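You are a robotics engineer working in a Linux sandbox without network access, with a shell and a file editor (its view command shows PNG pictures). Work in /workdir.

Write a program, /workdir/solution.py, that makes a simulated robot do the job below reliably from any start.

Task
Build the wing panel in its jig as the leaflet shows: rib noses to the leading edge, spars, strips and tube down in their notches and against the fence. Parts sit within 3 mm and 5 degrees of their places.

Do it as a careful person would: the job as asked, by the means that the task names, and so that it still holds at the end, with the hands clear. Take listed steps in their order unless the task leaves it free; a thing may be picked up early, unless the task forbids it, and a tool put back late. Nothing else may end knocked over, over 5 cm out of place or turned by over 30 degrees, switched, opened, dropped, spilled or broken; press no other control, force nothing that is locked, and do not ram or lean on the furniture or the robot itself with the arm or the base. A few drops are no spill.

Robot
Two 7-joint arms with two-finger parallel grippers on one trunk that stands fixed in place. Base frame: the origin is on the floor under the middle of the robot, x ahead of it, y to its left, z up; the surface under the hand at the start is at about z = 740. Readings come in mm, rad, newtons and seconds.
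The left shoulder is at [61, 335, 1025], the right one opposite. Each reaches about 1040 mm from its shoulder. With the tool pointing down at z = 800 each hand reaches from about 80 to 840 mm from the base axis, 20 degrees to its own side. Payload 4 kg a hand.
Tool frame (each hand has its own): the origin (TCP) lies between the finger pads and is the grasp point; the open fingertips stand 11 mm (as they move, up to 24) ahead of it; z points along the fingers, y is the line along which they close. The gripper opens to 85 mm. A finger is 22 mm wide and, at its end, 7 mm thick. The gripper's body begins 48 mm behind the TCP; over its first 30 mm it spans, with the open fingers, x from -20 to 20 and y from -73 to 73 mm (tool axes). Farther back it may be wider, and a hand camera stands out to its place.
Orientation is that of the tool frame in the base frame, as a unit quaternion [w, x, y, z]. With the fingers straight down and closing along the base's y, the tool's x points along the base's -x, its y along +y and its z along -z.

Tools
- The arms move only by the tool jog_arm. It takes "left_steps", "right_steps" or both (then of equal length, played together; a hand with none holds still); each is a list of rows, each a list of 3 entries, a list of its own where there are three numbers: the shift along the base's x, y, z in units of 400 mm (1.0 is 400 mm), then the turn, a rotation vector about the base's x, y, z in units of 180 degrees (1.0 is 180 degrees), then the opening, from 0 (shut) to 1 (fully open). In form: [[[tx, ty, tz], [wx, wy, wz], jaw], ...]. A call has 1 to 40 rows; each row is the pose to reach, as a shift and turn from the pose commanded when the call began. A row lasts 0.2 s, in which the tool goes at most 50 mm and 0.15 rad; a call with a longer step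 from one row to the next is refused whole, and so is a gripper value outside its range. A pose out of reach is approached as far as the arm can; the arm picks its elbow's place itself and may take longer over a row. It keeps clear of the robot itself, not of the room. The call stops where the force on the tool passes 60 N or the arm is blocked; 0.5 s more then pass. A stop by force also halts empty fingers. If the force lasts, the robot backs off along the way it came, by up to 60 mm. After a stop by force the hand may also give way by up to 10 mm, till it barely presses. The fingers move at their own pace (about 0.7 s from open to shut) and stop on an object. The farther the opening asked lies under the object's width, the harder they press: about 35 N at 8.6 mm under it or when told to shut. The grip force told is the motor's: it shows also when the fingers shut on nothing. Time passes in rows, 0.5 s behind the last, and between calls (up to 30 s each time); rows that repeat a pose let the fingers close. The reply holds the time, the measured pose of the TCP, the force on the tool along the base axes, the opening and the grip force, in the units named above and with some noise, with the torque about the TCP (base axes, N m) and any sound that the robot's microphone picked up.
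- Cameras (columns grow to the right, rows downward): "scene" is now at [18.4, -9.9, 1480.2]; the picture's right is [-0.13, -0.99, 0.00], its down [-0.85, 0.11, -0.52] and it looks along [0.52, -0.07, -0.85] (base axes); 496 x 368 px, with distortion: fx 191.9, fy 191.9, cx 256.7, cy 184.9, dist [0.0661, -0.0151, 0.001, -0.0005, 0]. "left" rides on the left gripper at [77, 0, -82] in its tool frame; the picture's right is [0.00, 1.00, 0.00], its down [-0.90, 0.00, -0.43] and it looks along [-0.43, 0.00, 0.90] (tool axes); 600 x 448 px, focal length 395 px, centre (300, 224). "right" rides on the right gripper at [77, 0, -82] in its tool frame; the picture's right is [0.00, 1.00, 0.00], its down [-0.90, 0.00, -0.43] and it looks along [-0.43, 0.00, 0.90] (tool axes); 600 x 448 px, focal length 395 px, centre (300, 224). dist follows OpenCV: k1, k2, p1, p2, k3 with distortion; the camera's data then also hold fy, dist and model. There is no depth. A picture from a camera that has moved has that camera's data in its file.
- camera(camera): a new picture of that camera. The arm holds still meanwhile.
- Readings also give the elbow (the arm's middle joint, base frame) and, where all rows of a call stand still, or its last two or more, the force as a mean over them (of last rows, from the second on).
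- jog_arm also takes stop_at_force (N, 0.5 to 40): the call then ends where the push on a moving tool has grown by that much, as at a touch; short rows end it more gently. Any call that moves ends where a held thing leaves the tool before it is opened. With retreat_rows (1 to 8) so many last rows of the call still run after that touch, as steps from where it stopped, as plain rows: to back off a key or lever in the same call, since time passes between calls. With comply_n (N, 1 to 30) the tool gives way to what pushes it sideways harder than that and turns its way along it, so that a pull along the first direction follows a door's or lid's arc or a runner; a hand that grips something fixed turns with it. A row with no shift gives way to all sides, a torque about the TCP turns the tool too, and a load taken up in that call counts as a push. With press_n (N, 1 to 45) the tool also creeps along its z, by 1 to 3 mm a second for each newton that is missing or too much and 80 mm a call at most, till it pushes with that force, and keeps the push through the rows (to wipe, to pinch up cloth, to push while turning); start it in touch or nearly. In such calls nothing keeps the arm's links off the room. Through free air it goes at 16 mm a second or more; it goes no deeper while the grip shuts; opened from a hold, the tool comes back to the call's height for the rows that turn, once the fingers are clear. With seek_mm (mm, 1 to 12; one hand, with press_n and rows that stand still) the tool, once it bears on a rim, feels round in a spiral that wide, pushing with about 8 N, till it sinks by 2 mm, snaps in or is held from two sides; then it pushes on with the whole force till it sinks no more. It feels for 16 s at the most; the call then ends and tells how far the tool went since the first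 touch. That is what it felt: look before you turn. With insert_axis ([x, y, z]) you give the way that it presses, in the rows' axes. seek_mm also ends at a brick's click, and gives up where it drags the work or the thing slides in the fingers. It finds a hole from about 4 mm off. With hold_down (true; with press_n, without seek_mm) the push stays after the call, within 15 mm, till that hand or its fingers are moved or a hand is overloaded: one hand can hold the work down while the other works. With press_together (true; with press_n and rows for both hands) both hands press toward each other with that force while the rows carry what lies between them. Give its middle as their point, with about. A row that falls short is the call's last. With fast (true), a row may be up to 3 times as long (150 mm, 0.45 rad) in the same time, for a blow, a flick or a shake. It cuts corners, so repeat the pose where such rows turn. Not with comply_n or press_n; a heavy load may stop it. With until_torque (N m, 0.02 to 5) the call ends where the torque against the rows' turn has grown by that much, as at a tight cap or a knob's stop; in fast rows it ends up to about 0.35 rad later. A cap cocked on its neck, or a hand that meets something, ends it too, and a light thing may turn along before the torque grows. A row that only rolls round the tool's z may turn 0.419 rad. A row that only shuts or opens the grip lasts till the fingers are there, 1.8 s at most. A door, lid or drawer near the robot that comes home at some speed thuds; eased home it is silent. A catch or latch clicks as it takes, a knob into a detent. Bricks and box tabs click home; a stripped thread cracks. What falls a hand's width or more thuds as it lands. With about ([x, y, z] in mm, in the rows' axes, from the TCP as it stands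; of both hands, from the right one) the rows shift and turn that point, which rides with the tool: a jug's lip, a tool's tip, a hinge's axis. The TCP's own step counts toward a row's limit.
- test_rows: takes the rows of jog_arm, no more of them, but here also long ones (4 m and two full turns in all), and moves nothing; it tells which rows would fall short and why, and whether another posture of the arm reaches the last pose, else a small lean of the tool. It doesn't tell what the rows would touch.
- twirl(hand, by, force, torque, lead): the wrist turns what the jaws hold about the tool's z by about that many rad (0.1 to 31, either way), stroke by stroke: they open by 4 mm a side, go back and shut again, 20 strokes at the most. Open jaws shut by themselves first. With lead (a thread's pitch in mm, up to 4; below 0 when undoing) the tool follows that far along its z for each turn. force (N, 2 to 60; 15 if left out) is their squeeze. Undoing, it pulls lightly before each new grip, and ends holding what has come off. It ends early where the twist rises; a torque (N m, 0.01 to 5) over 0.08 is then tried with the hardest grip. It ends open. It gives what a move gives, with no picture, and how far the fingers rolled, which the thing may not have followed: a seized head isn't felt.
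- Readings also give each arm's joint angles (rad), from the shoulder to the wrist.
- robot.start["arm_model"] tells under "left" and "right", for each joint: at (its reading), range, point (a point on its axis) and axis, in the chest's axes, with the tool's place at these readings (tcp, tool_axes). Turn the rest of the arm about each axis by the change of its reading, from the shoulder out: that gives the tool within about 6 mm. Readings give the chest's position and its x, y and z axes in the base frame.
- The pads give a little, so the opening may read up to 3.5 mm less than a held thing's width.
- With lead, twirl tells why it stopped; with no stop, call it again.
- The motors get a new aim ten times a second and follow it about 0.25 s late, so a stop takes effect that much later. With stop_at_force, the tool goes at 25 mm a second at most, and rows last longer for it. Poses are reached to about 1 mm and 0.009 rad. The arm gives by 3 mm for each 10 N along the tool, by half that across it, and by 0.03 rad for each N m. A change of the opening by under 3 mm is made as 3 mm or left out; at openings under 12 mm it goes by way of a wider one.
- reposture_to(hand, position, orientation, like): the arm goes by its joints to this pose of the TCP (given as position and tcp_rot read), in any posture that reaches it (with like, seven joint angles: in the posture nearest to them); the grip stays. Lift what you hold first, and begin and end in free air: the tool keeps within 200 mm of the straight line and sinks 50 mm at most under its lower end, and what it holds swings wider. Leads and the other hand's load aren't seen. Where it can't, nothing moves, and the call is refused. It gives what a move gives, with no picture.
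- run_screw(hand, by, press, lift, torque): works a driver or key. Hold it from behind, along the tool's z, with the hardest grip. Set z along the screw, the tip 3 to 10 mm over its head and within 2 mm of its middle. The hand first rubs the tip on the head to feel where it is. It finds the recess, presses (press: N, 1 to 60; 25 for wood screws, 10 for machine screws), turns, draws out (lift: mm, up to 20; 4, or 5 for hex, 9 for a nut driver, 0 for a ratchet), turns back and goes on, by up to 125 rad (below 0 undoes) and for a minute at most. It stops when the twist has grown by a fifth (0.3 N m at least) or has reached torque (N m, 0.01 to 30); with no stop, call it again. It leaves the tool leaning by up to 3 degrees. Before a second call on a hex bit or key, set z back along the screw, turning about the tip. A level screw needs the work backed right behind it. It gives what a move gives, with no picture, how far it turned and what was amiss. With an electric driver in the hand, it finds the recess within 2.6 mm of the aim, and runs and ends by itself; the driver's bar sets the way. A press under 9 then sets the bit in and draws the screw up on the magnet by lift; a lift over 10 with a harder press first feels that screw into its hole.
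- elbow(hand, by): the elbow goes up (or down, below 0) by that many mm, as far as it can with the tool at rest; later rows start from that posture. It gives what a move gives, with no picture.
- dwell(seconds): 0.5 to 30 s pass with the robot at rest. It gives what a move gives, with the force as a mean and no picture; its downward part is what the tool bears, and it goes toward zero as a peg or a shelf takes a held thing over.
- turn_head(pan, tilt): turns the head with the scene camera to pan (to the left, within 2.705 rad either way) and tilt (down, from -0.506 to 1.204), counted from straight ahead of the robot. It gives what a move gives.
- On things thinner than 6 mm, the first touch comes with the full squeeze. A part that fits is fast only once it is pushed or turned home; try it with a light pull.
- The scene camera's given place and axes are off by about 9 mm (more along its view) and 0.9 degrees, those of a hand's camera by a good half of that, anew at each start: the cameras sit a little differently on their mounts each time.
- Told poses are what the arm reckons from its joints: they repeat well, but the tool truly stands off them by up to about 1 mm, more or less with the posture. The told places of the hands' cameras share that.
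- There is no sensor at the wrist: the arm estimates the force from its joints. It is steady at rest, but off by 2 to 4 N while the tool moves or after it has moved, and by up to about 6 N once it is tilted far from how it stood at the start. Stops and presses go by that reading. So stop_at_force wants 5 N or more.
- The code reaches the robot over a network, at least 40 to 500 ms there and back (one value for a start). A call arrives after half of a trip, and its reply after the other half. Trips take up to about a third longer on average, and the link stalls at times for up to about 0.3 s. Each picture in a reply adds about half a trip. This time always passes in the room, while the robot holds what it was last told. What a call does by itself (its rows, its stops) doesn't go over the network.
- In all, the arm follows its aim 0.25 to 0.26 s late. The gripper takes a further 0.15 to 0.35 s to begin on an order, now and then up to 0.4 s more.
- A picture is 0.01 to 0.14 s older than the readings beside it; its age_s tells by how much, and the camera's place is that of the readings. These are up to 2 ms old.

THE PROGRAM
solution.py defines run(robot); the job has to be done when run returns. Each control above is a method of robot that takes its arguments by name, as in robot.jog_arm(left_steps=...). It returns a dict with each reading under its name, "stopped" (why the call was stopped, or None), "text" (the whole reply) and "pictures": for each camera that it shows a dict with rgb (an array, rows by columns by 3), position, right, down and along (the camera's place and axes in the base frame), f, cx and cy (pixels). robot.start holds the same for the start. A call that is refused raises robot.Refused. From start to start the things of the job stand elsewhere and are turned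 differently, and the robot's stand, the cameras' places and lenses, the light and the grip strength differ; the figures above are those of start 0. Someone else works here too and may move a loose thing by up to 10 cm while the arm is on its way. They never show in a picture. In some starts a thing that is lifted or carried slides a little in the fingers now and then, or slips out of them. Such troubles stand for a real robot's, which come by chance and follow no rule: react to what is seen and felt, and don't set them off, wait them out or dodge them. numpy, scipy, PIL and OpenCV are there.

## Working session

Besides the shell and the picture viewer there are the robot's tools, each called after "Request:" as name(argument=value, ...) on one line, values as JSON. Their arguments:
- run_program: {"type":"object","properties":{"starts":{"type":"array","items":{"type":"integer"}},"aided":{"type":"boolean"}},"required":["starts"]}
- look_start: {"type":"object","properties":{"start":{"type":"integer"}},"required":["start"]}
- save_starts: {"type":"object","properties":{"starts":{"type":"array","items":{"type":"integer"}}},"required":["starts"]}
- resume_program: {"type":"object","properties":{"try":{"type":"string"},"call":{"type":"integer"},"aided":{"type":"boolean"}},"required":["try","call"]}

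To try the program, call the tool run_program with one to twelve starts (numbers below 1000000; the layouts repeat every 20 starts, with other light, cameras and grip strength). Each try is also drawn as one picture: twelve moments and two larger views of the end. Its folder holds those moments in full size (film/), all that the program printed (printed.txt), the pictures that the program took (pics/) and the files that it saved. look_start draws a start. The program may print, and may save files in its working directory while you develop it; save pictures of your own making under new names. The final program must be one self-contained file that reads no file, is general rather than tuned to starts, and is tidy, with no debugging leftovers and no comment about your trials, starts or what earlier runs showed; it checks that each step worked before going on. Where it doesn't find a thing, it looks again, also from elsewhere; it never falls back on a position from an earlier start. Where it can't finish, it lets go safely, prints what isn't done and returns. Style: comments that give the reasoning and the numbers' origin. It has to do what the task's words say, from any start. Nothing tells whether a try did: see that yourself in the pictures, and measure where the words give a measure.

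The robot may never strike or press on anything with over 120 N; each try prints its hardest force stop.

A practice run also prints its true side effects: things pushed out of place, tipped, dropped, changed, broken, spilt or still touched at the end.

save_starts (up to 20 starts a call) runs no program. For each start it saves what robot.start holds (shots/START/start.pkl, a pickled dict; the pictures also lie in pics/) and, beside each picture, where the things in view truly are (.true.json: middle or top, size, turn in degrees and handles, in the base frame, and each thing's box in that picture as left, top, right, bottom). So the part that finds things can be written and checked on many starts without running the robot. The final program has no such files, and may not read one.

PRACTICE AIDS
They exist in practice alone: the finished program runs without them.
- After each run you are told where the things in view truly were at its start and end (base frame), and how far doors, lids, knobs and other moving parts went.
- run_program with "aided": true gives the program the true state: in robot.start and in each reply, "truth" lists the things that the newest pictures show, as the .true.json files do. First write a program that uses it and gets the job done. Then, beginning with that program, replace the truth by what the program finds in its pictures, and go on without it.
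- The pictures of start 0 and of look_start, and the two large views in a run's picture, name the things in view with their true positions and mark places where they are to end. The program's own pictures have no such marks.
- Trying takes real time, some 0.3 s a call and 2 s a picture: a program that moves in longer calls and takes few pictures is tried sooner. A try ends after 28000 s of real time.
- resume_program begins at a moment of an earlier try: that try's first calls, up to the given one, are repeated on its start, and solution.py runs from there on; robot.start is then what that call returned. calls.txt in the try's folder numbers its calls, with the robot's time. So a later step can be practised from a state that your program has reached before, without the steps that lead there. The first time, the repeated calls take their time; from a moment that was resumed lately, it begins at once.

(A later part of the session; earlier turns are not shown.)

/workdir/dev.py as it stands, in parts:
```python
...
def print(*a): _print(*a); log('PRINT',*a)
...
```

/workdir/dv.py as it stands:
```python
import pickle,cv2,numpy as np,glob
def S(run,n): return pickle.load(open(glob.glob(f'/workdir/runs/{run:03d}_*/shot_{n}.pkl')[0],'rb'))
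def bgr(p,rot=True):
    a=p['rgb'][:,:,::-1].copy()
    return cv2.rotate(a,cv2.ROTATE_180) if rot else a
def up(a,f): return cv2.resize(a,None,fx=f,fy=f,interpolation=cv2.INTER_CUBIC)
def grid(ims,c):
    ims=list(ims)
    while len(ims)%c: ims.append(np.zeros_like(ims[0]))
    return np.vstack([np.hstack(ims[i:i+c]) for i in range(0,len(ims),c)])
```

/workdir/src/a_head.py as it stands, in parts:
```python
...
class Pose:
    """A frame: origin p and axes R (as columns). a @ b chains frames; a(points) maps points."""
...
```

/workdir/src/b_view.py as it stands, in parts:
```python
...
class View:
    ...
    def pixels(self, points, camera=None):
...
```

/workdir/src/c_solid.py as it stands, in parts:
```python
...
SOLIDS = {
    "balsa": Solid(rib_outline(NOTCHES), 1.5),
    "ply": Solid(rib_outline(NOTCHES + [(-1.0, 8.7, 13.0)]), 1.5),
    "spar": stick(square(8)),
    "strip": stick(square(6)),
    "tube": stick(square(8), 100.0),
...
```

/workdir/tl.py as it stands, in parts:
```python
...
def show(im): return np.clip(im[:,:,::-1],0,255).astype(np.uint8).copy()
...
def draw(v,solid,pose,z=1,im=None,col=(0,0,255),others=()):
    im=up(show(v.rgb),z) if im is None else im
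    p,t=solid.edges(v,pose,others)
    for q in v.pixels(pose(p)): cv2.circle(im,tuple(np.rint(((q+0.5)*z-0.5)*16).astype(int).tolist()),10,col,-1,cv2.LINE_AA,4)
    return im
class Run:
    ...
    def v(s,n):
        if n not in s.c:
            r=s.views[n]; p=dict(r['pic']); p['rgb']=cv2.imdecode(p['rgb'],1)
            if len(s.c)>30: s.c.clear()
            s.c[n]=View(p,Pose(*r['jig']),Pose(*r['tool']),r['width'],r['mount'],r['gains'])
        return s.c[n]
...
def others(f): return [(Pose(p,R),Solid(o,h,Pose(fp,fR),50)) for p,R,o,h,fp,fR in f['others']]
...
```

```bash
cd /workdir && cat src/b_view.py src/c_solid.py
```

```text
# ---------------------------------------------------------------------------------------------
# Pictures.
# ---------------------------------------------------------------------------------------------
def hidden(eye, points, boxes, margin=0.0):
    """Which points are covered by one of the boxes, seen from the eye."""
    ray = eye - points
    ray = np.where(np.abs(ray) < 1e-9, 1e-9, ray)
    covered = np.zeros(len(points), bool)
    for low, high in boxes:
        a = (np.subtract(low, margin) - points) / ray
        b = (np.add(high, margin) - points) / ray
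        enter, leave = np.minimum(a, b).max(1), np.maximum(a, b).min(1)
        covered |= (leave > np.maximum(enter, 0)) & (enter < 1)
    return covered


def inside(points, boxes, margin=0.0):
    """Whether any of the points lies in one of the boxes."""
    return any(((points > np.subtract(low, margin)) & (points < np.add(high, margin))).all(1).any()
               for low, high in boxes)


def fingertip(opening):
    """How far the fingertips stand ahead of the TCP: the linkage swings them forward as they
    shut."""
    return float(np.interp(opening, (0, 17, 30, 51, 70, 85), (21.0, 21.0, 20.3, 17.4, 12.8, 7.8)))


def finger_boxes(opening):
    """Pads, the links behind them and the knuckles, in the tool frame."""
    tip, inner = fingertip(opening), opening / 2
    boxes = []
    for half, thick, back in ((11, 6.5, 0), (9, 13, 8), (19, 45, 37)):
        boxes.append(((-half, inner, -70), (half, inner + thick, tip - back)))
        boxes.append(((-half, -inner - thick, -70), (half, -inner, tip - back)))
    return boxes


def hand_boxes(opening):
    """The fingers, the gripper's body up to the wrist, and the camera."""
    return finger_boxes(opening) + [((-45, -50, -WRIST), (45, 50, -70)),
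                                    ((20, -45, -125), (100, 45, -72))]


def hand_points(opening):
    """Points that fill the hand's boxes, about 10 mm apart."""
    grids = [np.meshgrid(*[np.linspace(a, b, int((b - a) / 12) + 2) for a, b in zip(*box)])
             for box in hand_boxes(opening)]
    return np.concatenate([np.stack(grid, -1).reshape(-1, 3) for grid in grids])


class View:
    """A picture with its camera's place in the given frame; for a hand camera also the tool's."""

    def __init__(self, picture, frame=Pose(), tool=None, opening=85.0, mount=np.zeros(6),
                 gains=None):
        self.rgb = np.asarray(picture["rgb"], np.float32)
        # Square roots even out the grain between dark and bright places.
        self.tone = np.sqrt(self.rgb / self.rgb.mean((0, 1)) + 0.05)
        u, _, v = np.linalg.svd(np.array([picture[k] for k in ("right", "down", "along")]).T)
        self.told = frame.inv @ Pose(picture["position"], u @ v)
        self.camera = self.told.nudged(mount)
        self.f = picture["f"]
        # Pixel centres lie half a pixel in from the picture's corner.
        self.centre = np.array([picture["cx"], picture["cy"]]) - 0.5
        self.dist = picture.get("dist")
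        self.tool, self.opening, self.gains = tool, opening, gains

    def pixels(self, points, camera=None):
        camera = camera or self.camera
        q = (points - camera.p) @ camera.R
        xy = q[..., :2] / np.maximum(q[..., 2:], 1.0)
        if self.dist is not None:
            r2 = np.minimum((xy ** 2).sum(-1, keepdims=True), 3.0)
            xy = xy * (1 + self.dist[0] * r2 + self.dist[1] * r2 ** 2)
        return self.f * xy + self.centre

    def rays(self, uv):
        """The directions in which a hand camera sees these pixels."""
        return np.insert((uv - self.centre) / self.f, 2, 1.0, axis=-1) @ self.camera.R.T

    def sees(self, points, margin=1.0, border=4):
        """Which points lie in the picture and not behind the fingers."""
        uv = self.pixels(points)
        size = np.array(self.rgb.shape[1::-1])
        seen = ((uv > border) & (uv < size - 1 - border)).all(-1)
        if self.tool is not None:
            to_tool = self.tool.inv
            seen &= ~hidden(to_tool(self.camera.p), to_tool(points), finger_boxes(self.opening),
                            margin)
        return seen

    def sample(self, uv, image=None):
        image = self.rgb if image is None else image
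        at = [uv[..., 1], uv[..., 0]]
        if image.ndim == 2:
            return map_coordinates(image, at, order=1, mode="nearest")
        return np.stack([map_coordinates(image[..., k], at, order=1, mode="nearest")
                         for k in range(image.shape[2])], -1)

    def plan(self, frame, half, cell):
        """The picture laid onto the frame's xy plane (rows along y, columns along x), and a mask
        of what it covers."""
        xs, ys = (np.arange(-int(h / cell), int(h / cell) + 1) * cell for h in half)
        points = frame(np.stack([*np.meshgrid(xs, ys), np.zeros((len(ys), len(xs)))], -1))
        uv = self.pixels(points).astype(np.float32)
        blur = 0.4 * cell * self.f / np.linalg.norm(frame.p - self.camera.p)
        source = cv2.GaussianBlur(self.rgb, (0, 0), blur) if blur > 0.6 else self.rgb
        image = cv2.remap(source, uv[..., 0], uv[..., 1], cv2.INTER_LINEAR,
                          borderMode=cv2.BORDER_REPLICATE)
        return image, cv2.remap(self.clear(), uv[..., 0], uv[..., 1], cv2.INTER_NEAREST) > 0

    def clear(self):
        """Mask of the pixels that the fingers leave free."""
        mask = np.ones(self.rgb.shape[:2], np.uint8)
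        for low, high in finger_boxes(self.opening) if self.tool is not None else ():
            ends = np.array([np.subtract(low, 3), np.add(high, 3)])
            corners = np.array([(x, y, z) for x in ends[:, 0] for y in ends[:, 1]
                                for z in ends[:, 2]])
            outline = cv2.convexHull(self.pixels(self.tool(corners)).astype(np.int32))
            cv2.fillConvexPoly(mask, outline, 0)
        return mask

    def profiles(self, points, tangents, reach, image=None, breadth=2):
        """Brightness across lines, in quarter pixels out to reach, averaged along each line."""
        uv = self.pixels(points)
        along = self.pixels(points + 0.1 * tangents) - uv
        along /= np.linalg.norm(along, axis=1, keepdims=True) + 1e-12
        across = np.c_[-along[:, 1], along[:, 0]]
        steps = np.arange(-round(4 * reach), round(4 * reach) + 1) / 4
        line = uv[:, None] + across[:, None] * steps[None, :, None]
        values = np.mean([self.sample(line + k * along[:, None], image)
                          for k in range(-breadth, breadth + 1)], 0)
        return uv, across, values


def peaks(response):
    """Place (pixels from the middle) and height of each row's peak; none at the row's ends."""
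    rows, last = np.arange(len(response)), response.shape[1] - 1
    top = response.argmax(1)
    i = np.clip(top, 1, last - 1)
    before, at, after = (response[rows, i + k] for k in (-1, 0, 1))
    shift = np.clip(0.5 * (before - after) / np.minimum(before - 2 * at + after, -1e-9), -1, 1)
    return (i + shift - last / 2) / 4, at * (top == i)


def match(layers, mask, templates, angles, cell):
    """Slides turned templates (zero-sum weights per layer) over the layers of a plan picture.
    Returns the best score at each cell and the angle that gives it."""
    best = np.full(mask.shape, -np.inf, np.float32)
    best_angle = np.zeros(mask.shape, np.float32)
    size = np.array(templates[0].shape[::-1])
    for angle in angles:
        warp = cv2.getRotationMatrix2D(((size - 1) / 2).tolist(), -float(angle), 1)
        turned = (np.abs(warp[:, :2]) @ size).astype(int) | 1
        warp[:, 2] += (turned - size) / 2
        score = sum(cv2.filter2D(layer * mask, -1, cv2.warpAffine(template, warp, turned.tolist()),
                                 borderType=cv2.BORDER_CONSTANT)
                    for layer, template in zip(layers, templates))
        best_angle[score > best] = angle
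        best = np.maximum(best, score)
    return best, best_angle


# ---------------------------------------------------------------------------------------------
# The jig.
# ---------------------------------------------------------------------------------------------
def spot_jig(view, near, half):
    """Rough pose of the jig, as blue combs and a blue fence on white paper, and its score. Its
    origin is sought within half of the point near, and level with it."""
    cell = 4.0
    frame = Pose(near).shifted((0, 0, 10))
    image, mask = view.plan(frame, half, cell)
    blueness = (image[..., 2] - image[..., 0]) / (image[..., 2] + image[..., 0] + 10)
    blue = np.clip(blueness / 0.15, 0, 1)
    grey = image.min(2)
    white = np.clip(2.5 * grey / np.percentile(grey[mask], 98) - 1.2, 0, 1)
    x, y = np.meshgrid(np.arange(-35, 36) * cell, np.arange(-55, 56) * cell)
    paper = (np.abs(x + 6) < 108) & (np.abs(y + 12) < 188)
    bars = np.zeros(x.shape, bool)
    for low, high in JIG_BOXES:
        bars |= (x > low[0] - 1) & (x < high[0] + 1) & (y > low[1] - 1) & (y < high[1] + 1)

    def contrast(inside, outside):
        return (inside / inside.sum() - outside / outside.sum()).astype(np.float32)

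    templates = [contrast(bars, ~bars), 0.5 * contrast(paper & ~bars, ~paper)]
    score, angle = match([blue, white], mask, templates, np.arange(-45, 46, 1.5), cell)
    row, col = np.unravel_index(score.argmax(), score.shape)
    p = frame(((col - mask.shape[1] // 2) * cell, (row - mask.shape[0] // 2) * cell, -10))
    return level(*p, angle[row, col]), float(score.max())


def plan_lines():
    """Points on the printed lines, their directions, and the lines' widths."""
    rows = [(x, y, 0, 1, 0, 0, 3.0 if k < 3 else 1.0)
            for k, y in enumerate(PLAN_RIBS) for x in np.arange(-72.0, 73, 3)
            if min(abs(x - 23), abs(x - 31)) > 2]
    rows += [(x, y, 0, 0, 1, 0, 0.6) for x in PLAN_SPANS for y in np.arange(-156.0, 157, 4)
             if abs((y + 20) % 40 - 20) > 3]
    rows = np.array(rows)
    return rows[:, :3], rows[:, 3:6], rows[:, 6]


def fit_jig(view, jig, covers=(), reaches=(4, 2), doubt=(2.0, 0.3)):
    """Fits the printed lines, starting from the pose jig. covers are (pose, box) of things that
    hide some of them; doubt is how far the start may be off (mm, degrees), counted at the camera.
    Returns the pose and the share of the lines in view that were found."""
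    points, tangents, widths = plan_lines()
    seen = view.sees(jig(points), 2.5) & ~hidden(jig.inv(view.camera.p), points, JIG_BOXES, 1.5)
    for pose, box in covers:
        seen &= ~hidden(pose.inv(view.camera.p), pose.inv(jig(points)), [box], 1.2)
    points, tangents, widths = points[seen], tangents[seen], widths[seen]
    if len(points) < 20:
        return jig, 0.0
    # A line is a dark ridge; its filter is as wide as the line looks.
    sigmas = np.maximum(1.2, np.round(widths * view.f / np.linalg.norm(
        jig(points) - view.camera.p, axis=1)) / 2)
    start = camera = jig.inv @ view.camera
    weights = 0.25 / np.repeat(doubt, 3)
    pad = 14
    for reach in reaches:
        jig = view.camera @ camera.inv
        uv, across, values = view.profiles(jig(points), tangents @ jig.R.T, reach + pad,
                                           np.log(view.rgb[..., 1] + 10))
        ridge = np.zeros_like(values)
        for sigma in np.unique(sigmas):
            rows = sigmas == sigma
            ridge[rows] = gaussian_filter1d(values[rows], 4 * sigma, axis=1, order=2,
                                            truncate=6) * (4 * sigma) ** 2
        offset, strength = peaks(ridge[:, 4 * pad:-4 * pad])
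        good = strength > 0.02
        if good.sum() < 15:
            return jig, 0.0
        found = uv + across * offset[:, None]

        def misfit(d, camera=camera, good=good, found=found, across=across):
            moved = camera.nudged(d)
            lines = ((view.pixels(points[good], moved) - found[good]) * across[good]).sum(1)
            return np.r_[lines, weights * start.gap(moved)]

        fit = least_squares(misfit, np.zeros(6), loss="cauchy", f_scale=max(0.25, reach / 8))
        camera = camera.nudged(fit.x)
    agree = np.zeros(len(points), bool)
    agree[good] = np.abs(fit.fun[:-6]) < 0.5
    # Lines of one direction alone would leave the jig free to slide along them.
    ribs = tangents[:, 0] > 0
    if min(agree[ribs].sum(), agree[~ribs].sum()) < 5:
        return view.camera @ camera.inv, 0.0
    return view.camera @ camera.inv, float(agree.mean())


def calibrate(views):
    """Finds how the camera really sits on its mount from pictures of the jig taken with the hand
    turned and leant different ways: the right mount makes them all agree on one level jig.
    The views are in the frame of the jig as roughly known. Returns the mount's nudge, the jig
    in that frame and the misfit."""
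    mount, jig = np.zeros(6), None
    for reaches, doubt in (((12, 8, 4, 2), (8, 1)), ((6, 3, 2), (3, 0.5))):
        seen = []
        for view in views:
            view.camera = view.told.nudged(mount)
            start = jig or spot_jig(view, (0, 0, 0), (200, 280))[0]
            found, share = fit_jig(view, start, reaches=reaches, doubt=doubt)
            if share > 0.6:
                seen.append((view.told, found.inv @ view.camera, found))
        if len(seen) < 3:
            raise Trouble("the jig's lines were not found in enough pictures")

        def misfit(x, seen=seen):
            gaps = [(level(*x[6:]) @ on_jig).gap(told.nudged(x[:6])) for told, on_jig, _ in seen]
            # The arm repeats to about 0.3 mm and 0.05 degrees between postures.
            return np.r_[(np.array(gaps) / np.repeat((0.3, 0.05), 3)).ravel(),
                         x[:6] / np.repeat((6.0, 0.7), 3)]

        fit = least_squares(misfit, np.r_[mount, seen[0][2].p, seen[0][2].yaw], loss="soft_l1",
                            f_scale=2.0)
        mount, jig = fit.x[:6], level(*fit.x[6:])
    return mount, jig, float(np.sqrt(np.mean(fit.fun ** 2)))



# ---------------------------------------------------------------------------------------------
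# The parts' shapes, and how to fit them to a picture.
# ---------------------------------------------------------------------------------------------
class Solid:
    """An outline (x, z) drawn out along y to either side; frame sets it into the part's axes."""

    def __init__(self, outline, half, frame=Pose(), step=2.0):
        a = np.array(outline, float)
        if (a[:, 0] * np.roll(a[:, 1], -1) - a[:, 1] * np.roll(a[:, 0], -1)).sum() < 0:
            a = a[::-1]
        self.outline, self.half, self.frame = a, half, frame
        corner = np.insert(a, 1, 0.0, axis=1)
        run = np.roll(corner, -1, 0) - corner
        length = np.linalg.norm(run, axis=1)
        run /= length[:, None]
        normal = np.c_[run[:, 2], run[:, 1], -run[:, 0]]
        y = np.array([0.0, 1.0, 0.0])

        def spread(span):
            count = max(1, int(span / step))
            return (np.arange(count) + 0.5) / count * span

        # Each row: a point on an edge, the edge's direction and the two faces that meet there.
        rows = []
        for i in range(len(a)):
            if length[i] > 2.5:
                rows += [(corner[i] + t * run[i] + side * half * y, run[i], normal[i], side * y)
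                         for side in (-1, 1) for t in spread(length[i])]
            if normal[i] @ normal[i - 1] < 0.9:
                rows += [(corner[i] + (t - half) * y, y, normal[i], normal[i - 1])
                         for t in spread(2 * half)]
        rows = np.array(rows)
        self.points = frame(rows[:, 0])
        self.tangents, self.faces = rows[:, 1] @ frame.R.T, rows[:, 2:] @ frame.R.T
        self.corners = frame(np.r_[corner - half * y, corner + half * y])
        self.box = self.corners.min(0), self.corners.max(0)
        self.long = int(np.argmax(self.box[1] - self.box[0]))       # the axis it is longest along
        # At its middle, with x along it.
        self.spine = Pose(np.mean(self.box, 0), turn("z", 90 if self.long else 180))

    def hides(self, eye, points):
        """Which points (in the part's axes) lie behind this solid, seen from the eye."""
        eye, points = self.frame.inv(eye), self.frame.inv(points)
        ray = eye - points
        ray[np.abs(ray) < 1e-9] = 1e-9
        # Cut each ray to the slab between the end faces, then meet it with the outline.
        ends = (np.array([-self.half, self.half]) - points[:, 1:2]) / ray[:, 1:2]
        enter, leave = np.maximum(ends.min(1), 0)[:, None], ends.max(1)[:, None]
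        start, ray = points[:, None, ::2], ray[:, None, ::2]
        side = np.roll(self.outline, -1, 0) - self.outline

        def cross(a, b):
            return a[..., 0] * b[..., 1] - a[..., 1] * b[..., 0]

        slant = cross(ray, side)
        slant[np.abs(slant) < 1e-12] = 1e-12
        t, s = cross(self.outline - start, side) / slant, cross(self.outline - start, ray) / slant
        meets = (s >= 0) & (s < 1) & (t > enter)
        return (enter < leave)[:, 0] & ((meets & (t < leave)).any(1) | (meets.sum(1) % 2 == 1))

    def edges(self, view, pose, others=()):
        """Points on the edges that the view shows, with their directions, in the part's axes."""
        eye = pose.inv(view.camera.p)
        sight = eye - self.points
        sight /= np.linalg.norm(sight, axis=1, keepdims=True)
        seen = (self.faces @ sight[..., None] > 0).any((1, 2))
        seen &= ~self.hides(eye, self.points + 0.05 * self.faces.sum(1))
        seen &= view.sees(pose(self.points), 1.5)
        for at, solid in others:
            seen[seen] = ~solid.hides(at.inv(view.camera.p), at.inv(pose(self.points[seen])))
        return self.points[seen], self.tangents[seen]


def rib_outline(notches):
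    """The airfoil, with chamfered notches (middle, width, floor) in its top and one for the
    lower spar in its flat bottom."""
    xs = np.array([-75, -55, -33, -20, -7, 5, 12, 22, 33, 42, 50, 60, 68, 75.0])
    zs = np.array([9.5, 14.8, 20.3, 23.5, 25.5, 27, 27.5, 27.5, 27, 26, 24.7, 22, 18.5, 14.5])
    top = [(x, z) for x, z in zip(xs, zs) if all(abs(x - m) > w / 2 + 1.5 for m, w, _ in notches)]
    for middle, width, floor in notches:
        for side in (-1, 1):
            x = middle + side * width / 2
            top += [(x + side, np.interp(x + side, xs, zs)),
                    (x + side * 1e-3, np.interp(x, xs, zs) - 1), (x, floor)]
    bottom = [(75, 0), (32.3, 0), (31.3, 1), (31.3, 8.2), (22.7, 8.2), (22.7, 1), (21.7, 0), (-75, 0)]
    return sorted(top) + bottom


def stick(outline, length=330.0):
    return Solid(outline, length / 2, step=3.0)


def block(low, high):
    (x0, y0, z0), (x1, y1, z1) = low, high
    return Solid([(x0, z0), (x1, z0), (x1, z1), (x0, z1)], abs(y1 - y0) / 2,
                 Pose((0, (y0 + y1) / 2, 0)), step=50.0)


def square(side):
    return [(-side / 2, 0), (side / 2, 0), (side / 2, side), (-side / 2, side)]


NOTCHES = [(27.0, 8.6, 19.7), (55.0, 6.6, 17.3), (-38.0, 6.6, 13.3)]
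SOLIDS = {
    "balsa": Solid(rib_outline(NOTCHES), 1.5),
    "ply": Solid(rib_outline(NOTCHES + [(-1.0, 8.7, 13.0)]), 1.5),
    "spar": stick(square(8)),
    "strip": stick(square(6)),
    "tube": stick(square(8), 100.0),
    "leading": stick([(-6, 0), (2, 0), (6, 4), (6, 10), (2, 14), (-6, 14)]),
    "trailing": stick([(-12.5, 0), (12.5, 0), (12.5, 9), (-12.5, 3)]),
    "tip": Solid([(87.7, 0), (76.2, 21), (42, 31.4), (-14, 32.4), (-69, 25.5), (-97.5, 12.4), (-100.5, 0)],
                 6.0, Pose((0, 15, 6), turn("x", 90))),
}


def contrast_profiles(view, points, tangents, reach):
    """How fast the colour changes across edges, in quarter pixels out to reach."""
    uv, across, values = view.profiles(points, tangents, reach + 3, view.tone)
    slope = gaussian_filter1d(values, 3.0, axis=1, order=1) * 4
    return uv, across, np.linalg.norm(slope, axis=2)[:, 12:-12]


def fit_solid(views, solid, pose, doubt, pivot=(0, 0, 0), others=()):
    """Fits a solid's edges to the views, starting from pose. doubt is how far that may be off:
    along the part's axes (mm) and about them at the pivot (degrees); 0 holds that freedom.
    Returns the pose and how clearly its edges show there (0 to 1): those along the part, and
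    those across it."""
    doubt, pivot = np.array(doubt, float), Pose(pivot)
    free = np.flatnonzero(doubt)
    start = pose

    def moved(pose, d):
        full = np.zeros(6)
        full[free] = d
        return (pose @ pivot).nudged(full) @ pivot.inv

    def observe(pose, reach):
        """Contrast across each edge, and how many pixels each freedom moves that edge."""
        out = []
        for view in views:
            points, tangents = solid.edges(view, pose, others)
            uv, across, contrast = contrast_profiles(view, pose(points), tangents @ pose.R.T, reach)
            rates = [((view.pixels(moved(pose, 0.01 * d)(points)) - uv) * across).sum(1) * 100
                     for d in np.eye(len(free))]
            out.append((contrast, np.array(rates).T, tangents))
        return [np.concatenate(column) for column in zip(*out)]

    # First search the whole doubt for the most contrast: sideways and turning, then lengthwise,
    # then in height and pitch, then in roll.
    along, across = solid.long, 1 - solid.long
    for group in 2 * [(across, 5), (along,), (2, 3 + across), (3 + along, across)]:
        if group[0] not in free:
            continue
        which = np.flatnonzero(np.isin(free, group))
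        span = doubt[free[which]]
        sway = np.abs(observe(pose, 1)[1][:, which]) * span
        if len(sway) < 12:
            return pose, np.zeros(2)
        rows = np.flatnonzero(sway.sum(1) > 0.3 * sway.sum(1).max())
        rows = rows[::max(1, len(rows) // 120)]
        reach = int(min(sway.sum(1).max(), 80)) + 3
        contrast, rates, _ = observe(pose, reach)
        gain = gaussian_filter1d(np.minimum(contrast[rows], 0.12), 2.0, axis=1)
        gain = np.pad(gain - gain.mean(1, keepdims=True), ((0, 0), (1, 1)))
        trials = np.stack(np.meshgrid(*[np.linspace(-1, 1, 2 * int(np.clip(n, 2, 60)) + 1)
                                        for n in sway.max(0)]), -1).reshape(-1, len(which))
        at = np.rint(4 * ((trials * span) @ rates[rows][:, which].T + reach)).astype(int) + 1
        score = gain[np.arange(len(rows)), np.clip(at, 0, gain.shape[1] - 1)].mean(1)
        # Among equals the nearer one wins.
        d = np.zeros(len(free))
        d[which] = span * trials[np.argmax(score * (1 - 0.1 * (trials ** 2).mean(1)))]
        pose = moved(pose, d)
    # Then to a fraction of a pixel.
    for reach in (2.5, 1.5):
        contrast, rates, tangents = observe(pose, reach)
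        if len(rates) < 12:
            return pose, np.zeros(2)
        offset, strength = peaks(contrast)
        weight = np.clip(strength / 0.05, 0, 1) * (strength > 0.015)
        drift = (start @ pivot).gap(pose @ pivot)[free]
        fit = least_squares(lambda d: np.r_[weight * (rates @ d - offset),
                                            0.4 * (drift + d) / doubt[free]],
                            np.zeros(len(free)), loss="cauchy", f_scale=0.4)
        pose = moved(pose, fit.x)
    found = np.clip(strength / 0.04, 0, 1) * np.exp(-2 * (rates @ fit.x - offset) ** 2)
    lengthwise = np.abs(tangents[:, along]) > 0.7
    return pose, np.array([found[rows].mean() if rows.any() else 0.0
                           for rows in (lengthwise, ~lengthwise)])


def find_ends(view, solid, pose, reach=25):
    """Moves a stick along itself to where its long edges begin and end. Its short end edges alone
    are easily mistaken for those of the mat."""
    points, tangents = solid.edges(view, pose)
    lines = np.unique(points[np.abs(tangents[:, 1]) > 0.9] * (1, 0, 1), axis=0)
    if not len(lines):
        return pose
    half = round(solid.half)
    ys = np.arange(-half - reach - 10, half + reach + 11)
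    points = pose((lines[:, None] + np.outer(ys, (0, 1, 0))).reshape(-1, 3))
    contrast = np.minimum(contrast_profiles(view, points, pose.R[:, 1], 1)[2].max(1), 0.06)
    contrast = np.where(view.sees(points), contrast, 0.03).reshape(len(lines), -1).mean(0)
    beyond = np.abs(ys[reach:-reach]) - half
    score = np.correlate(contrast, -np.sign(beyond) * (np.abs(beyond) <= 10))
    return pose @ Pose((0, score.argmax() - reach, 0))
```

```bash
cd /workdir && cat tl.py | head -70; cat > t50.py <<'E'
import pickle,sys,numpy as np
from scipy.spatial.transform import Rotation
np.set_printoptions(precision=1,suppress=True,linewidth=200)
run,a,b=sys.argv[1],int(sys.argv[2]),int(sys.argv[3])
D=pickle.load(open(f'runs/{run}/data.pkl','rb'))
for c in D['calls']:
    if a<=c['n']<=b:
        kw=c['kw']; rep=c['rep']
        side=kw.get('hand') or ([k[:-6] for k in kw if k.endswith('_steps')] or [kw.get('camera')])[0]
        if c['call']=='camera': print(c['n'],'camera',side); continue
        rows=kw.get(side+'_steps')
        print(c['n'],c['step'],c['call'],side,len(rows) if rows else np.array(kw['position']),np.array(rows[-1][0])*400 if rows else np.degrees(kw['like']).round(),(np.array(rows[-1][1])*180).round() if rows else '','->',np.array(rep[side+'_position']),np.degrees(rep[side+'_joint angles']).round(),rep[side+'_width'],str(rep.get('stopped'))[:60])
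E
python t50.py 021_start41 568 578; python t50.py 021_start42 796 806;  python t50.py 021_start41 350 358
```

```text
import pickle,time,glob
exec(''.join(open(f).read() for f in sorted(glob.glob('/workdir/src/[a-y]_*.py'))))
np.set_printoptions(precision=2,suppress=True,linewidth=170)
from dv import up,grid
def show(im): return np.clip(im[:,:,::-1],0,255).astype(np.uint8).copy()
KIND={'plywood rib':'ply','balsa rib':'balsa','trailing edge':'trailing','leading edge':'leading','carbon strip':'strip','spruce spar':'spar','brass joiner tube':'tube','wing tip':'tip'}
PARTS={p.name:p for p in leaflet()}
def things(T): return T['things'] if isinstance(T,dict) else T
def tpose(t): return level(*t['centre'][:2],t['foot_top_z'][0],t['yaw']+90)
def draw(v,solid,pose,z=1,im=None,col=(0,0,255),others=()):
    im=up(show(v.rgb),z) if im is None else im
    p,t=solid.edges(v,pose,others)
    for q in v.pixels(pose(p)): cv2.circle(im,tuple(np.rint(((q+0.5)*z-0.5)*16).astype(int).tolist()),10,col,-1,cv2.LINE_AA,4)
    return im
class Run:
    def __init__(s,name):
        s.name=name; d=pickle.load(open(f'/workdir/runs/{name}/data.pkl','rb')); s.views=d['views']; s.fits=d['fits']; s.calls=d.get('calls'); s.c={}
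    def v(s,n):
        if n not in s.c:
            r=s.views[n]; p=dict(r['pic']); p['rgb']=cv2.imdecode(p['rgb'],1)
            if len(s.c)>30: s.c.clear()
            s.c[n]=View(p,Pose(*r['jig']),Pose(*r['tool']),r['width'],r['mount'],r['gains'])
        return s.c[n]
    def truth(s,n,kind):
        r=s.views[n]; return [Pose(*r['jig']).inv@tpose(t) for t in r['truth'] or [] if KIND.get(t['name'])==kind]
    def sheet(s,ns,c=2,f='v/a.png',z=1):
        cv2.imwrite(f,up(grid([cv2.putText(show(s.v(n).rgb),f"{n} {s.views[n]['part']} {s.views[n]['step']}",(5,20),0,0.6,(0,0,255),2) for n in ns],c),z))
def others(f): return [(Pose(p,R),Solid(o,h,Pose(fp,fR),50)) for p,R,o,h,fp,fR in f['others']]
def runs(pat): return [Run(f.split('/')[-2]) for f in sorted(glob.glob(f'/workdir/runs/{pat}/data.pkl'))]
568 clasp jog_arm right 3 [0. 0. 0.] [ 0. -0.  0.] -> [419.   -6.2 802.1] [  13.   40.  -34.  115.   44.   18. -153.] 25.9 None
569 pick jog_arm right 4 [ 0. -0. 15.] [ 0. -0.  0.] -> [419.   -6.8 817.4] [  11.   39.  -36.  114.   42.   20. -151.] 25.9 None
570 pick jog_arm right 1 [ 0.  -0.  34.9] [ 0. -0.  0.] -> [418.9  -6.8 852.9] [   7.   36.  -42.  112.   37.   26. -147.] 25.9 None
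571 hand_over jog_arm right 4 [ 0. -0. 15.] [ 0. -0.  0.] -> [419.1  -6.8 867.1] [   5.   35.  -45.  111.   36.   29. -146.] 25.9 None
572 hand_over jog_arm right 2 [ 0. -0. 51.] [-0. -0.  0.] -> [417.9  -6.3 918.5] [  -0.   32.  -53.  107.   31.   38. -142.] 25.9 None
573 hand_over jog_arm right 40 [ 24.1 -73.1  41.8] [-81. -95. 130.] -> [439.5 -68.3 954.4] [  5.  42. -71. 145. 122.  81. -80.] 25.9 None
574 hand_over jog_arm left 3 [ 0. -0.  0.] [ 0.  0. -0.] -> [ 430.1  400.2 1009.7] [-63.  39. -89.  99.  39.  83. -31.] 40.0 None
575 hand_over reposture_to left [475.9 123.7 946.6] [ -39.   58.  -35.  117.  -70.   58. -153.]  -> [475.7 124.4 946.5] [ -38.   57.  -33.  117.  -70.   59. -153.] 40.0 None
576 hand_over jog_arm right 18 [10.1 46.7 18.6] [36. -6. 64.] -> [440.2 -67.3 955.1] [  1.  56. -86. 145. 120.  97. -70.] 25.9 None
577 put_back jog_arm right 35 [ -21.6   61.  -116.1] [  82.   62. -128.] -> [418.9  -6.7 839. ] [  -2.   46.  -59.  113.   62.   35. -168.] 25.6 None
578 put_back jog_arm right 2 [ 0.  0. -7.] [ 0.  0. -0.] -> [419.   -6.1 832.5] [  -0.   46.  -57.  113.   62.   33. -167.] 25.6 None
796 clasp jog_arm left 3 [0. 0. 0.] [-0.  0. -0.] -> [601.3 -91.6 784.1] [ 27.  78. -61.  35.  62.  87. -12.] 32.0 None
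797 pick jog_arm left 3 [ 0. -0. 15.] [-0.  0. -0.] -> [601.3 -91.6 798.9] [ 28.  77. -61.  34.  62.  89. -11.] 32.0 None
798 pick jog_arm left 2 [ 0.   0.  62.5] [-0.  0. -0.] -> [600.8 -90.8 861.4] [ 29.  73. -63.  28.  62.  95.  -8.] 32.0 None
799 hand_over jog_arm left 3 [ 0.  0. 15.] [-0.  0. -0.] -> [600.9 -91.2 875.9] [ 30.  73. -62.  26.  61.  97.  -7.] 32.0 None
800 hand_over jog_arm left 2 [ 0.  0. 51.] [ 0.  0. -0.] -> [600.3 -91.7 927.3] [ 34.  71. -61.  15.  61. 104.  -1.] 32.0 None
801 hand_over jog_arm left 26 [-124.8  190.4   11.9] [-63.  68.  92.] -> [582.3 -65.2 927.7] [ 34.  74. -63.   2.  56. 114.  -2.] 32.0 None
802 hand_over jog_arm right 3 [-0.  0.  0.] [0. 0. 0.] -> [ 429.9 -400.  1010.1] [-63.  39. -89.  99.  40.  83. -32.] 48.0 None
803 hand_over reposture_to right [ 455.6 -123.9  980.2] [-51.  72. -57. 113. -46.  49.  -8.]  -> [ 455.2 -123.9  980.3] [-50.  72. -56. 112. -47.  50.  -7.] 48.0 None
804 hand_over jog_arm left 22 [-98.6  85.8  -1.5] [-55.  56.  87.] -> [567.7 -51.7 926.2] [ 28.  75. -40.   2.  21. 118. -11.] 32.0 None
805 put_back jog_arm left 7 [ 33.8 -39.7 -86.8] [  8. -23. -21.] -> [601.3 -91.4 839.8] [ 33.  69. -31.  31.  33.  87.  -3.] 32.0 None
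806 put_back jog_arm left 2 [  0.    0.  -25.3] [ 0.  0. -0.] -> [600.8 -90.9 813.5] [ 32.  70. -31.  33.  33.  84.  -4.] 32.0 None
350 camera right
351 pick reposture_to right [ 430. -400. 1010.] [-63.  42. -92.  99.  42.  85. -34.]  -> [ 430.3 -400.3 1010.1] [-64.  39. -89.  99.  39.  82. -31.] 84.8 None
352 pick jog_arm left 17 [ -48.9 -690.2 -108.2] [ 1.  0. -1.] -> [ 383.7 -291.7  901.4] [ 55.  70. -52.  23.  48.  95. -73.] 85.2 None
353 pick jog_arm left 4 [ -2.6   1.5 -99.6] [ 2. -0. -1.] -> [ 378.9 -288.4  802.4] [ 55.  76. -49.  26.  48.  89. -73.] 36.8 None
354 let_go jog_arm left 6 [ 0.   0.  50.2] [-0. -0. -0.] -> [ 378.3 -288.7  852.5] [ 57.  74. -48.  20.  47.  95. -70.] 36.8 None
355 find jog_arm left 1 [ 0.  0. 30.] [ 0. -0.  0.] -> [ 378.2 -288.2  882.5] [ 59.  73. -47.  14.  46. 100. -68.] 36.8 None
356 find reposture_to left [ 430.  400. 1010.] [-63.  42. -92.  99.  42.  85. -34.]  -> [ 429.5  399.9 1010.4] [-64.  39. -89.  99.  39.  82. -31.] 36.8 None
357 survey reposture_to right [ 226.5 -227.6 1072.3] [-24. -61. -16. 135. -27.  64.  15.]  -> [ 225.9 -227.9 1072.5] [-22. -60. -16. 136. -26.  63.  13.] 84.8 None
358 survey jog_arm right 3 [-0.  0.  0.] [-0.  0.  0.] -> [ 226.6 -227.8 1072.3] [-22. -60. -16. 136. -26.  63.  13.] 84.8 None
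```

```bash
cd /workdir && ls runs/021_start41; sed -n 570,580p runs/021_start41/calls.txt | cut -c1-300; grep -ci refus runs/021_start4*/calls.txt runs/020_start40/calls.txt; grep -i refus runs/021_start4*/calls.txt | cut -c1-330 | head -20
```

```text
calls.txt
data.pkl
film
film.png
log.txt
pics
printed.txt
solution.py
570 1425.2 s jog_arm
571 1425.4 s camera
572 1440.5 s reposture_to
573 1447.9 s reposture_to
574 1449.7 s jog_arm
575 1450.8 s jog_arm
576 1451.9 s jog_arm
577 1452.1 s camera
578 1453.4 s jog_arm
579 1455.5 s jog_arm
580 1457.4 s jog_arm
runs/021_start41/calls.txt:0
runs/021_start42/calls.txt:0
runs/020_start40/calls.txt:0
```

```bash
cd /workdir && for r in runs/021_start41 runs/021_start42 runs/020_start40; do python - $r <<'E'
import sys,pickle
r=sys.argv[1]
L=[l.split() for l in open(r+'/calls.txt')]
D=pickle.load(open(r+'/data.pkl','rb'))['calls']
print(r,len(L),len(D),sum(l[-1]=='reposture_to' for l in L),sum(c['call']=='reposture_to' for c in D))
E
done; sed -n 586,600p runs/021_start41/calls.txt; tail -3 runs/021_start41/calls.txt
```

```text
runs/021_start41 919 903 200 200
runs/021_start42 946 930 206 206
runs/020_start40 3517 3501 795 795
586 1473.7 s jog_arm
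587 1480.7 s reposture_to
588 1482.0 s jog_arm
589 1489.7 s jog_arm
590 1490.7 s jog_arm
591 1493.6 s jog_arm
592 1495.3 s jog_arm
593 1497.2 s jog_arm
594 1498.3 s jog_arm
595 1504.8 s reposture_to
596 1515.5 s reposture_to
597 1517.4 s jog_arm
598 1517.6 s camera
599 1524.7 s reposture_to
600 1526.0 s jog_arm
917 2310.5 s jog_arm
918 2310.7 s camera
919 2314.8 s reposture_to
```

```bash
cd /workdir && grep -n -A12 "clasp 434\|clasp 491" runs/021_start41/log.txt | cut -c1-170; grep -n -A10 "clasp 412" runs/021_start42/log.txt | cut -c1-170
```

```text
139:    clasp 434 12.0 [0.3 0.2 0. ] [-0.1, 1.5, -2.0]
140-    STOP 440 feel_fence the force on the tool changed by as much
141-   fence 3.55
142-   jig 108 [-1.02  0.46 -0.23  0.05  0.17  0.03] 0.87
143-   jig 109 [-0.11  0.12  0.37  0.04  0.04 -0.02] 0.98
144-   fit measure [108] [  0.     0.03 -10.97   0.25   0.     0.  ] [0.39 0.33] T[-0.5  0.1 10.3] y180 t178
145-   fit measure [109] [ 3.56  0.01 -0.   -0.   -0.   -0.24] [0.27 0.01] T[-4.  -1.3  9.9] y-180 t178
146-    STOP 456 lower the force on the tool changed by as much
147-   lower 456 -5.27 [ 0.04 -0.22 -5.27 -0.29 -0.19 -0.03] [0.8, 3.9, 0.2] 12.0 T[-3.4 -1.3 10.7] y180 t180
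148-   jig 110 [ 0.01 -0.01  0.08 -0.04 -0.14 -0.03] 0.89
149-   fit seated [110] [ 0.   -0.02  2.48 -0.05  0.    0.  ] [0.61 0.54] T[ 1.6  0.  -3.7] y180 t132
150-   UNSEATED
151-   strays 111 8 [(0.77, [89, -1, 9, 0, -47, 1], 'T[0.9 0.8 1.4] y-180 t132'), (0.75, [73, -2, 19, -178, -74, -2], 'T[-6.1 -1.   1.4] y-3 t132')]
--
157:    clasp 491 12.0 [ 0.8  1.  -0.5] [-2.0, 0.9, 1.2]
158-    STOP 497 feel_fence the force on the tool changed by as much
159-   fence 0.41
160-   jig 119 [ 0.   -0.03 -0.16  0.05  0.16  0.02] 0.89
161-   jig 120 [-0.07 -0.56  0.23  0.08  0.06 -0.01] 0.94
162-   fit measure [119] [-0.    0.   -9.11 -0.58 -0.    0.  ] [0.46 0.24] T[-0.8 -0.7 11.2] y180 t178
163-   fit measure [120] [-0.25 -0.    0.    0.   -0.   -0.5 ] [0.29 0.  ] T[-0.4 -1.5 10.9] y-180 t178
164-   lower 512 -10.08 [  0.2   -0.75 -10.08  -0.11   0.01  -0.01] [-0.1, 0.8, -0.4] 12.0 T[ 0.4 -2.1 10.6] y180 t178
165-   jig 121 [-0.37  0.17  0.15 -0.02 -0.05  0.  ] 0.85
166-   fit seated [121] [ 0.   -1.71  0.69 -0.17  0.    0.  ] [0.54 0.88] T[-0.4 -0.3 -0.9] y180 t180
167-1316s call 519 trailing edge
168-   spot 122 trailing [(0.44, -58, 422, 85), (0.09, 114, 406, 84), (0.04, 116, 426, 97)]
169-   examine 123 1.07 [1.03, 1.07, 0.52, 0.58] [ 0.83 -0.12  0.    0.    0.    0.06] T[-1.1  0.4 -1.1] y-0 t0
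135:    clasp 412 11.6 [ 0.3  0.1 -7.1] [-2.5, -3.0, 1.6]
136-    STOP 419 feel_fence the force on the tool changed by as much
137-   fence 1.92
138-   jig 97 [-1.18 -0.92 -0.43 -0.05  0.07  0.01] 0.98
139-   jig 98 [ 0.33  0.26 -0.02  0.01 -0.11  0.  ] 1.0
140-   fit measure [97] [-0.    0.   -6.37  0.05  0.    0.  ] [0.45 0.62] T[-0.8  1.5  5.6] y-180 t169
141-   fit measure [98] [ 0.67 -0.   -0.    0.   -0.    0.4 ] [0.3 0. ] T[-0.8 -1.1  6.5] y180 t169
142-   lower 430 -5.96 [ 0.69 -0.07 -5.96 -0.01 -0.08  0.08] [-1.3, -1.2, 7.3] 11.6 T[-0.7 -0.9  5.9] y180 t170
143-   jig 99 [ 0.01 -0.09 -0.06 -0.05 -0.03 -0.02] 0.9
144-   fit seated [99] [ 0.    0.23 -0.11  0.15  0.    0.  ] [0.58 0.88] T[-1.8  1.4 -0.9] y-180 t180
145-1053s call 437 trailing edge
```

```bash
cd /workdir && cat > t51.py <<'E'
from tl import *
out=[]
for name,n in (('021_start41',108),('021_start41',119),('021_start42',97)):
    R=Run(name); f=[f for f in R.fits if f['views']==[n]][0]; v=R.v(n); v.camera=Pose(*f['cams'][0])
    S=SOLIDS[f['kind']]
    c=v.pixels(Pose(*f['start'])(np.array([0,20,7.]))).astype(int)
    def crop(im,z): 
        x,y=c*z; return im[max(y-55*z,0):y+55*z,max(x-130*z,0):x+80*z]
    raw=up(show(v.rgb),3)
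    a=draw(v,S,Pose(*f['start']),3,col=(0,255,0),others=others(f)); a=draw(v,S,Pose(*f['pose']),3,im=a,others=others(f))
    out+=[crop(raw,3),crop(a,3)]
cv2.imwrite('v/a.png',grid(out,2))
E
python t51.py
```

```text
(no output)
```

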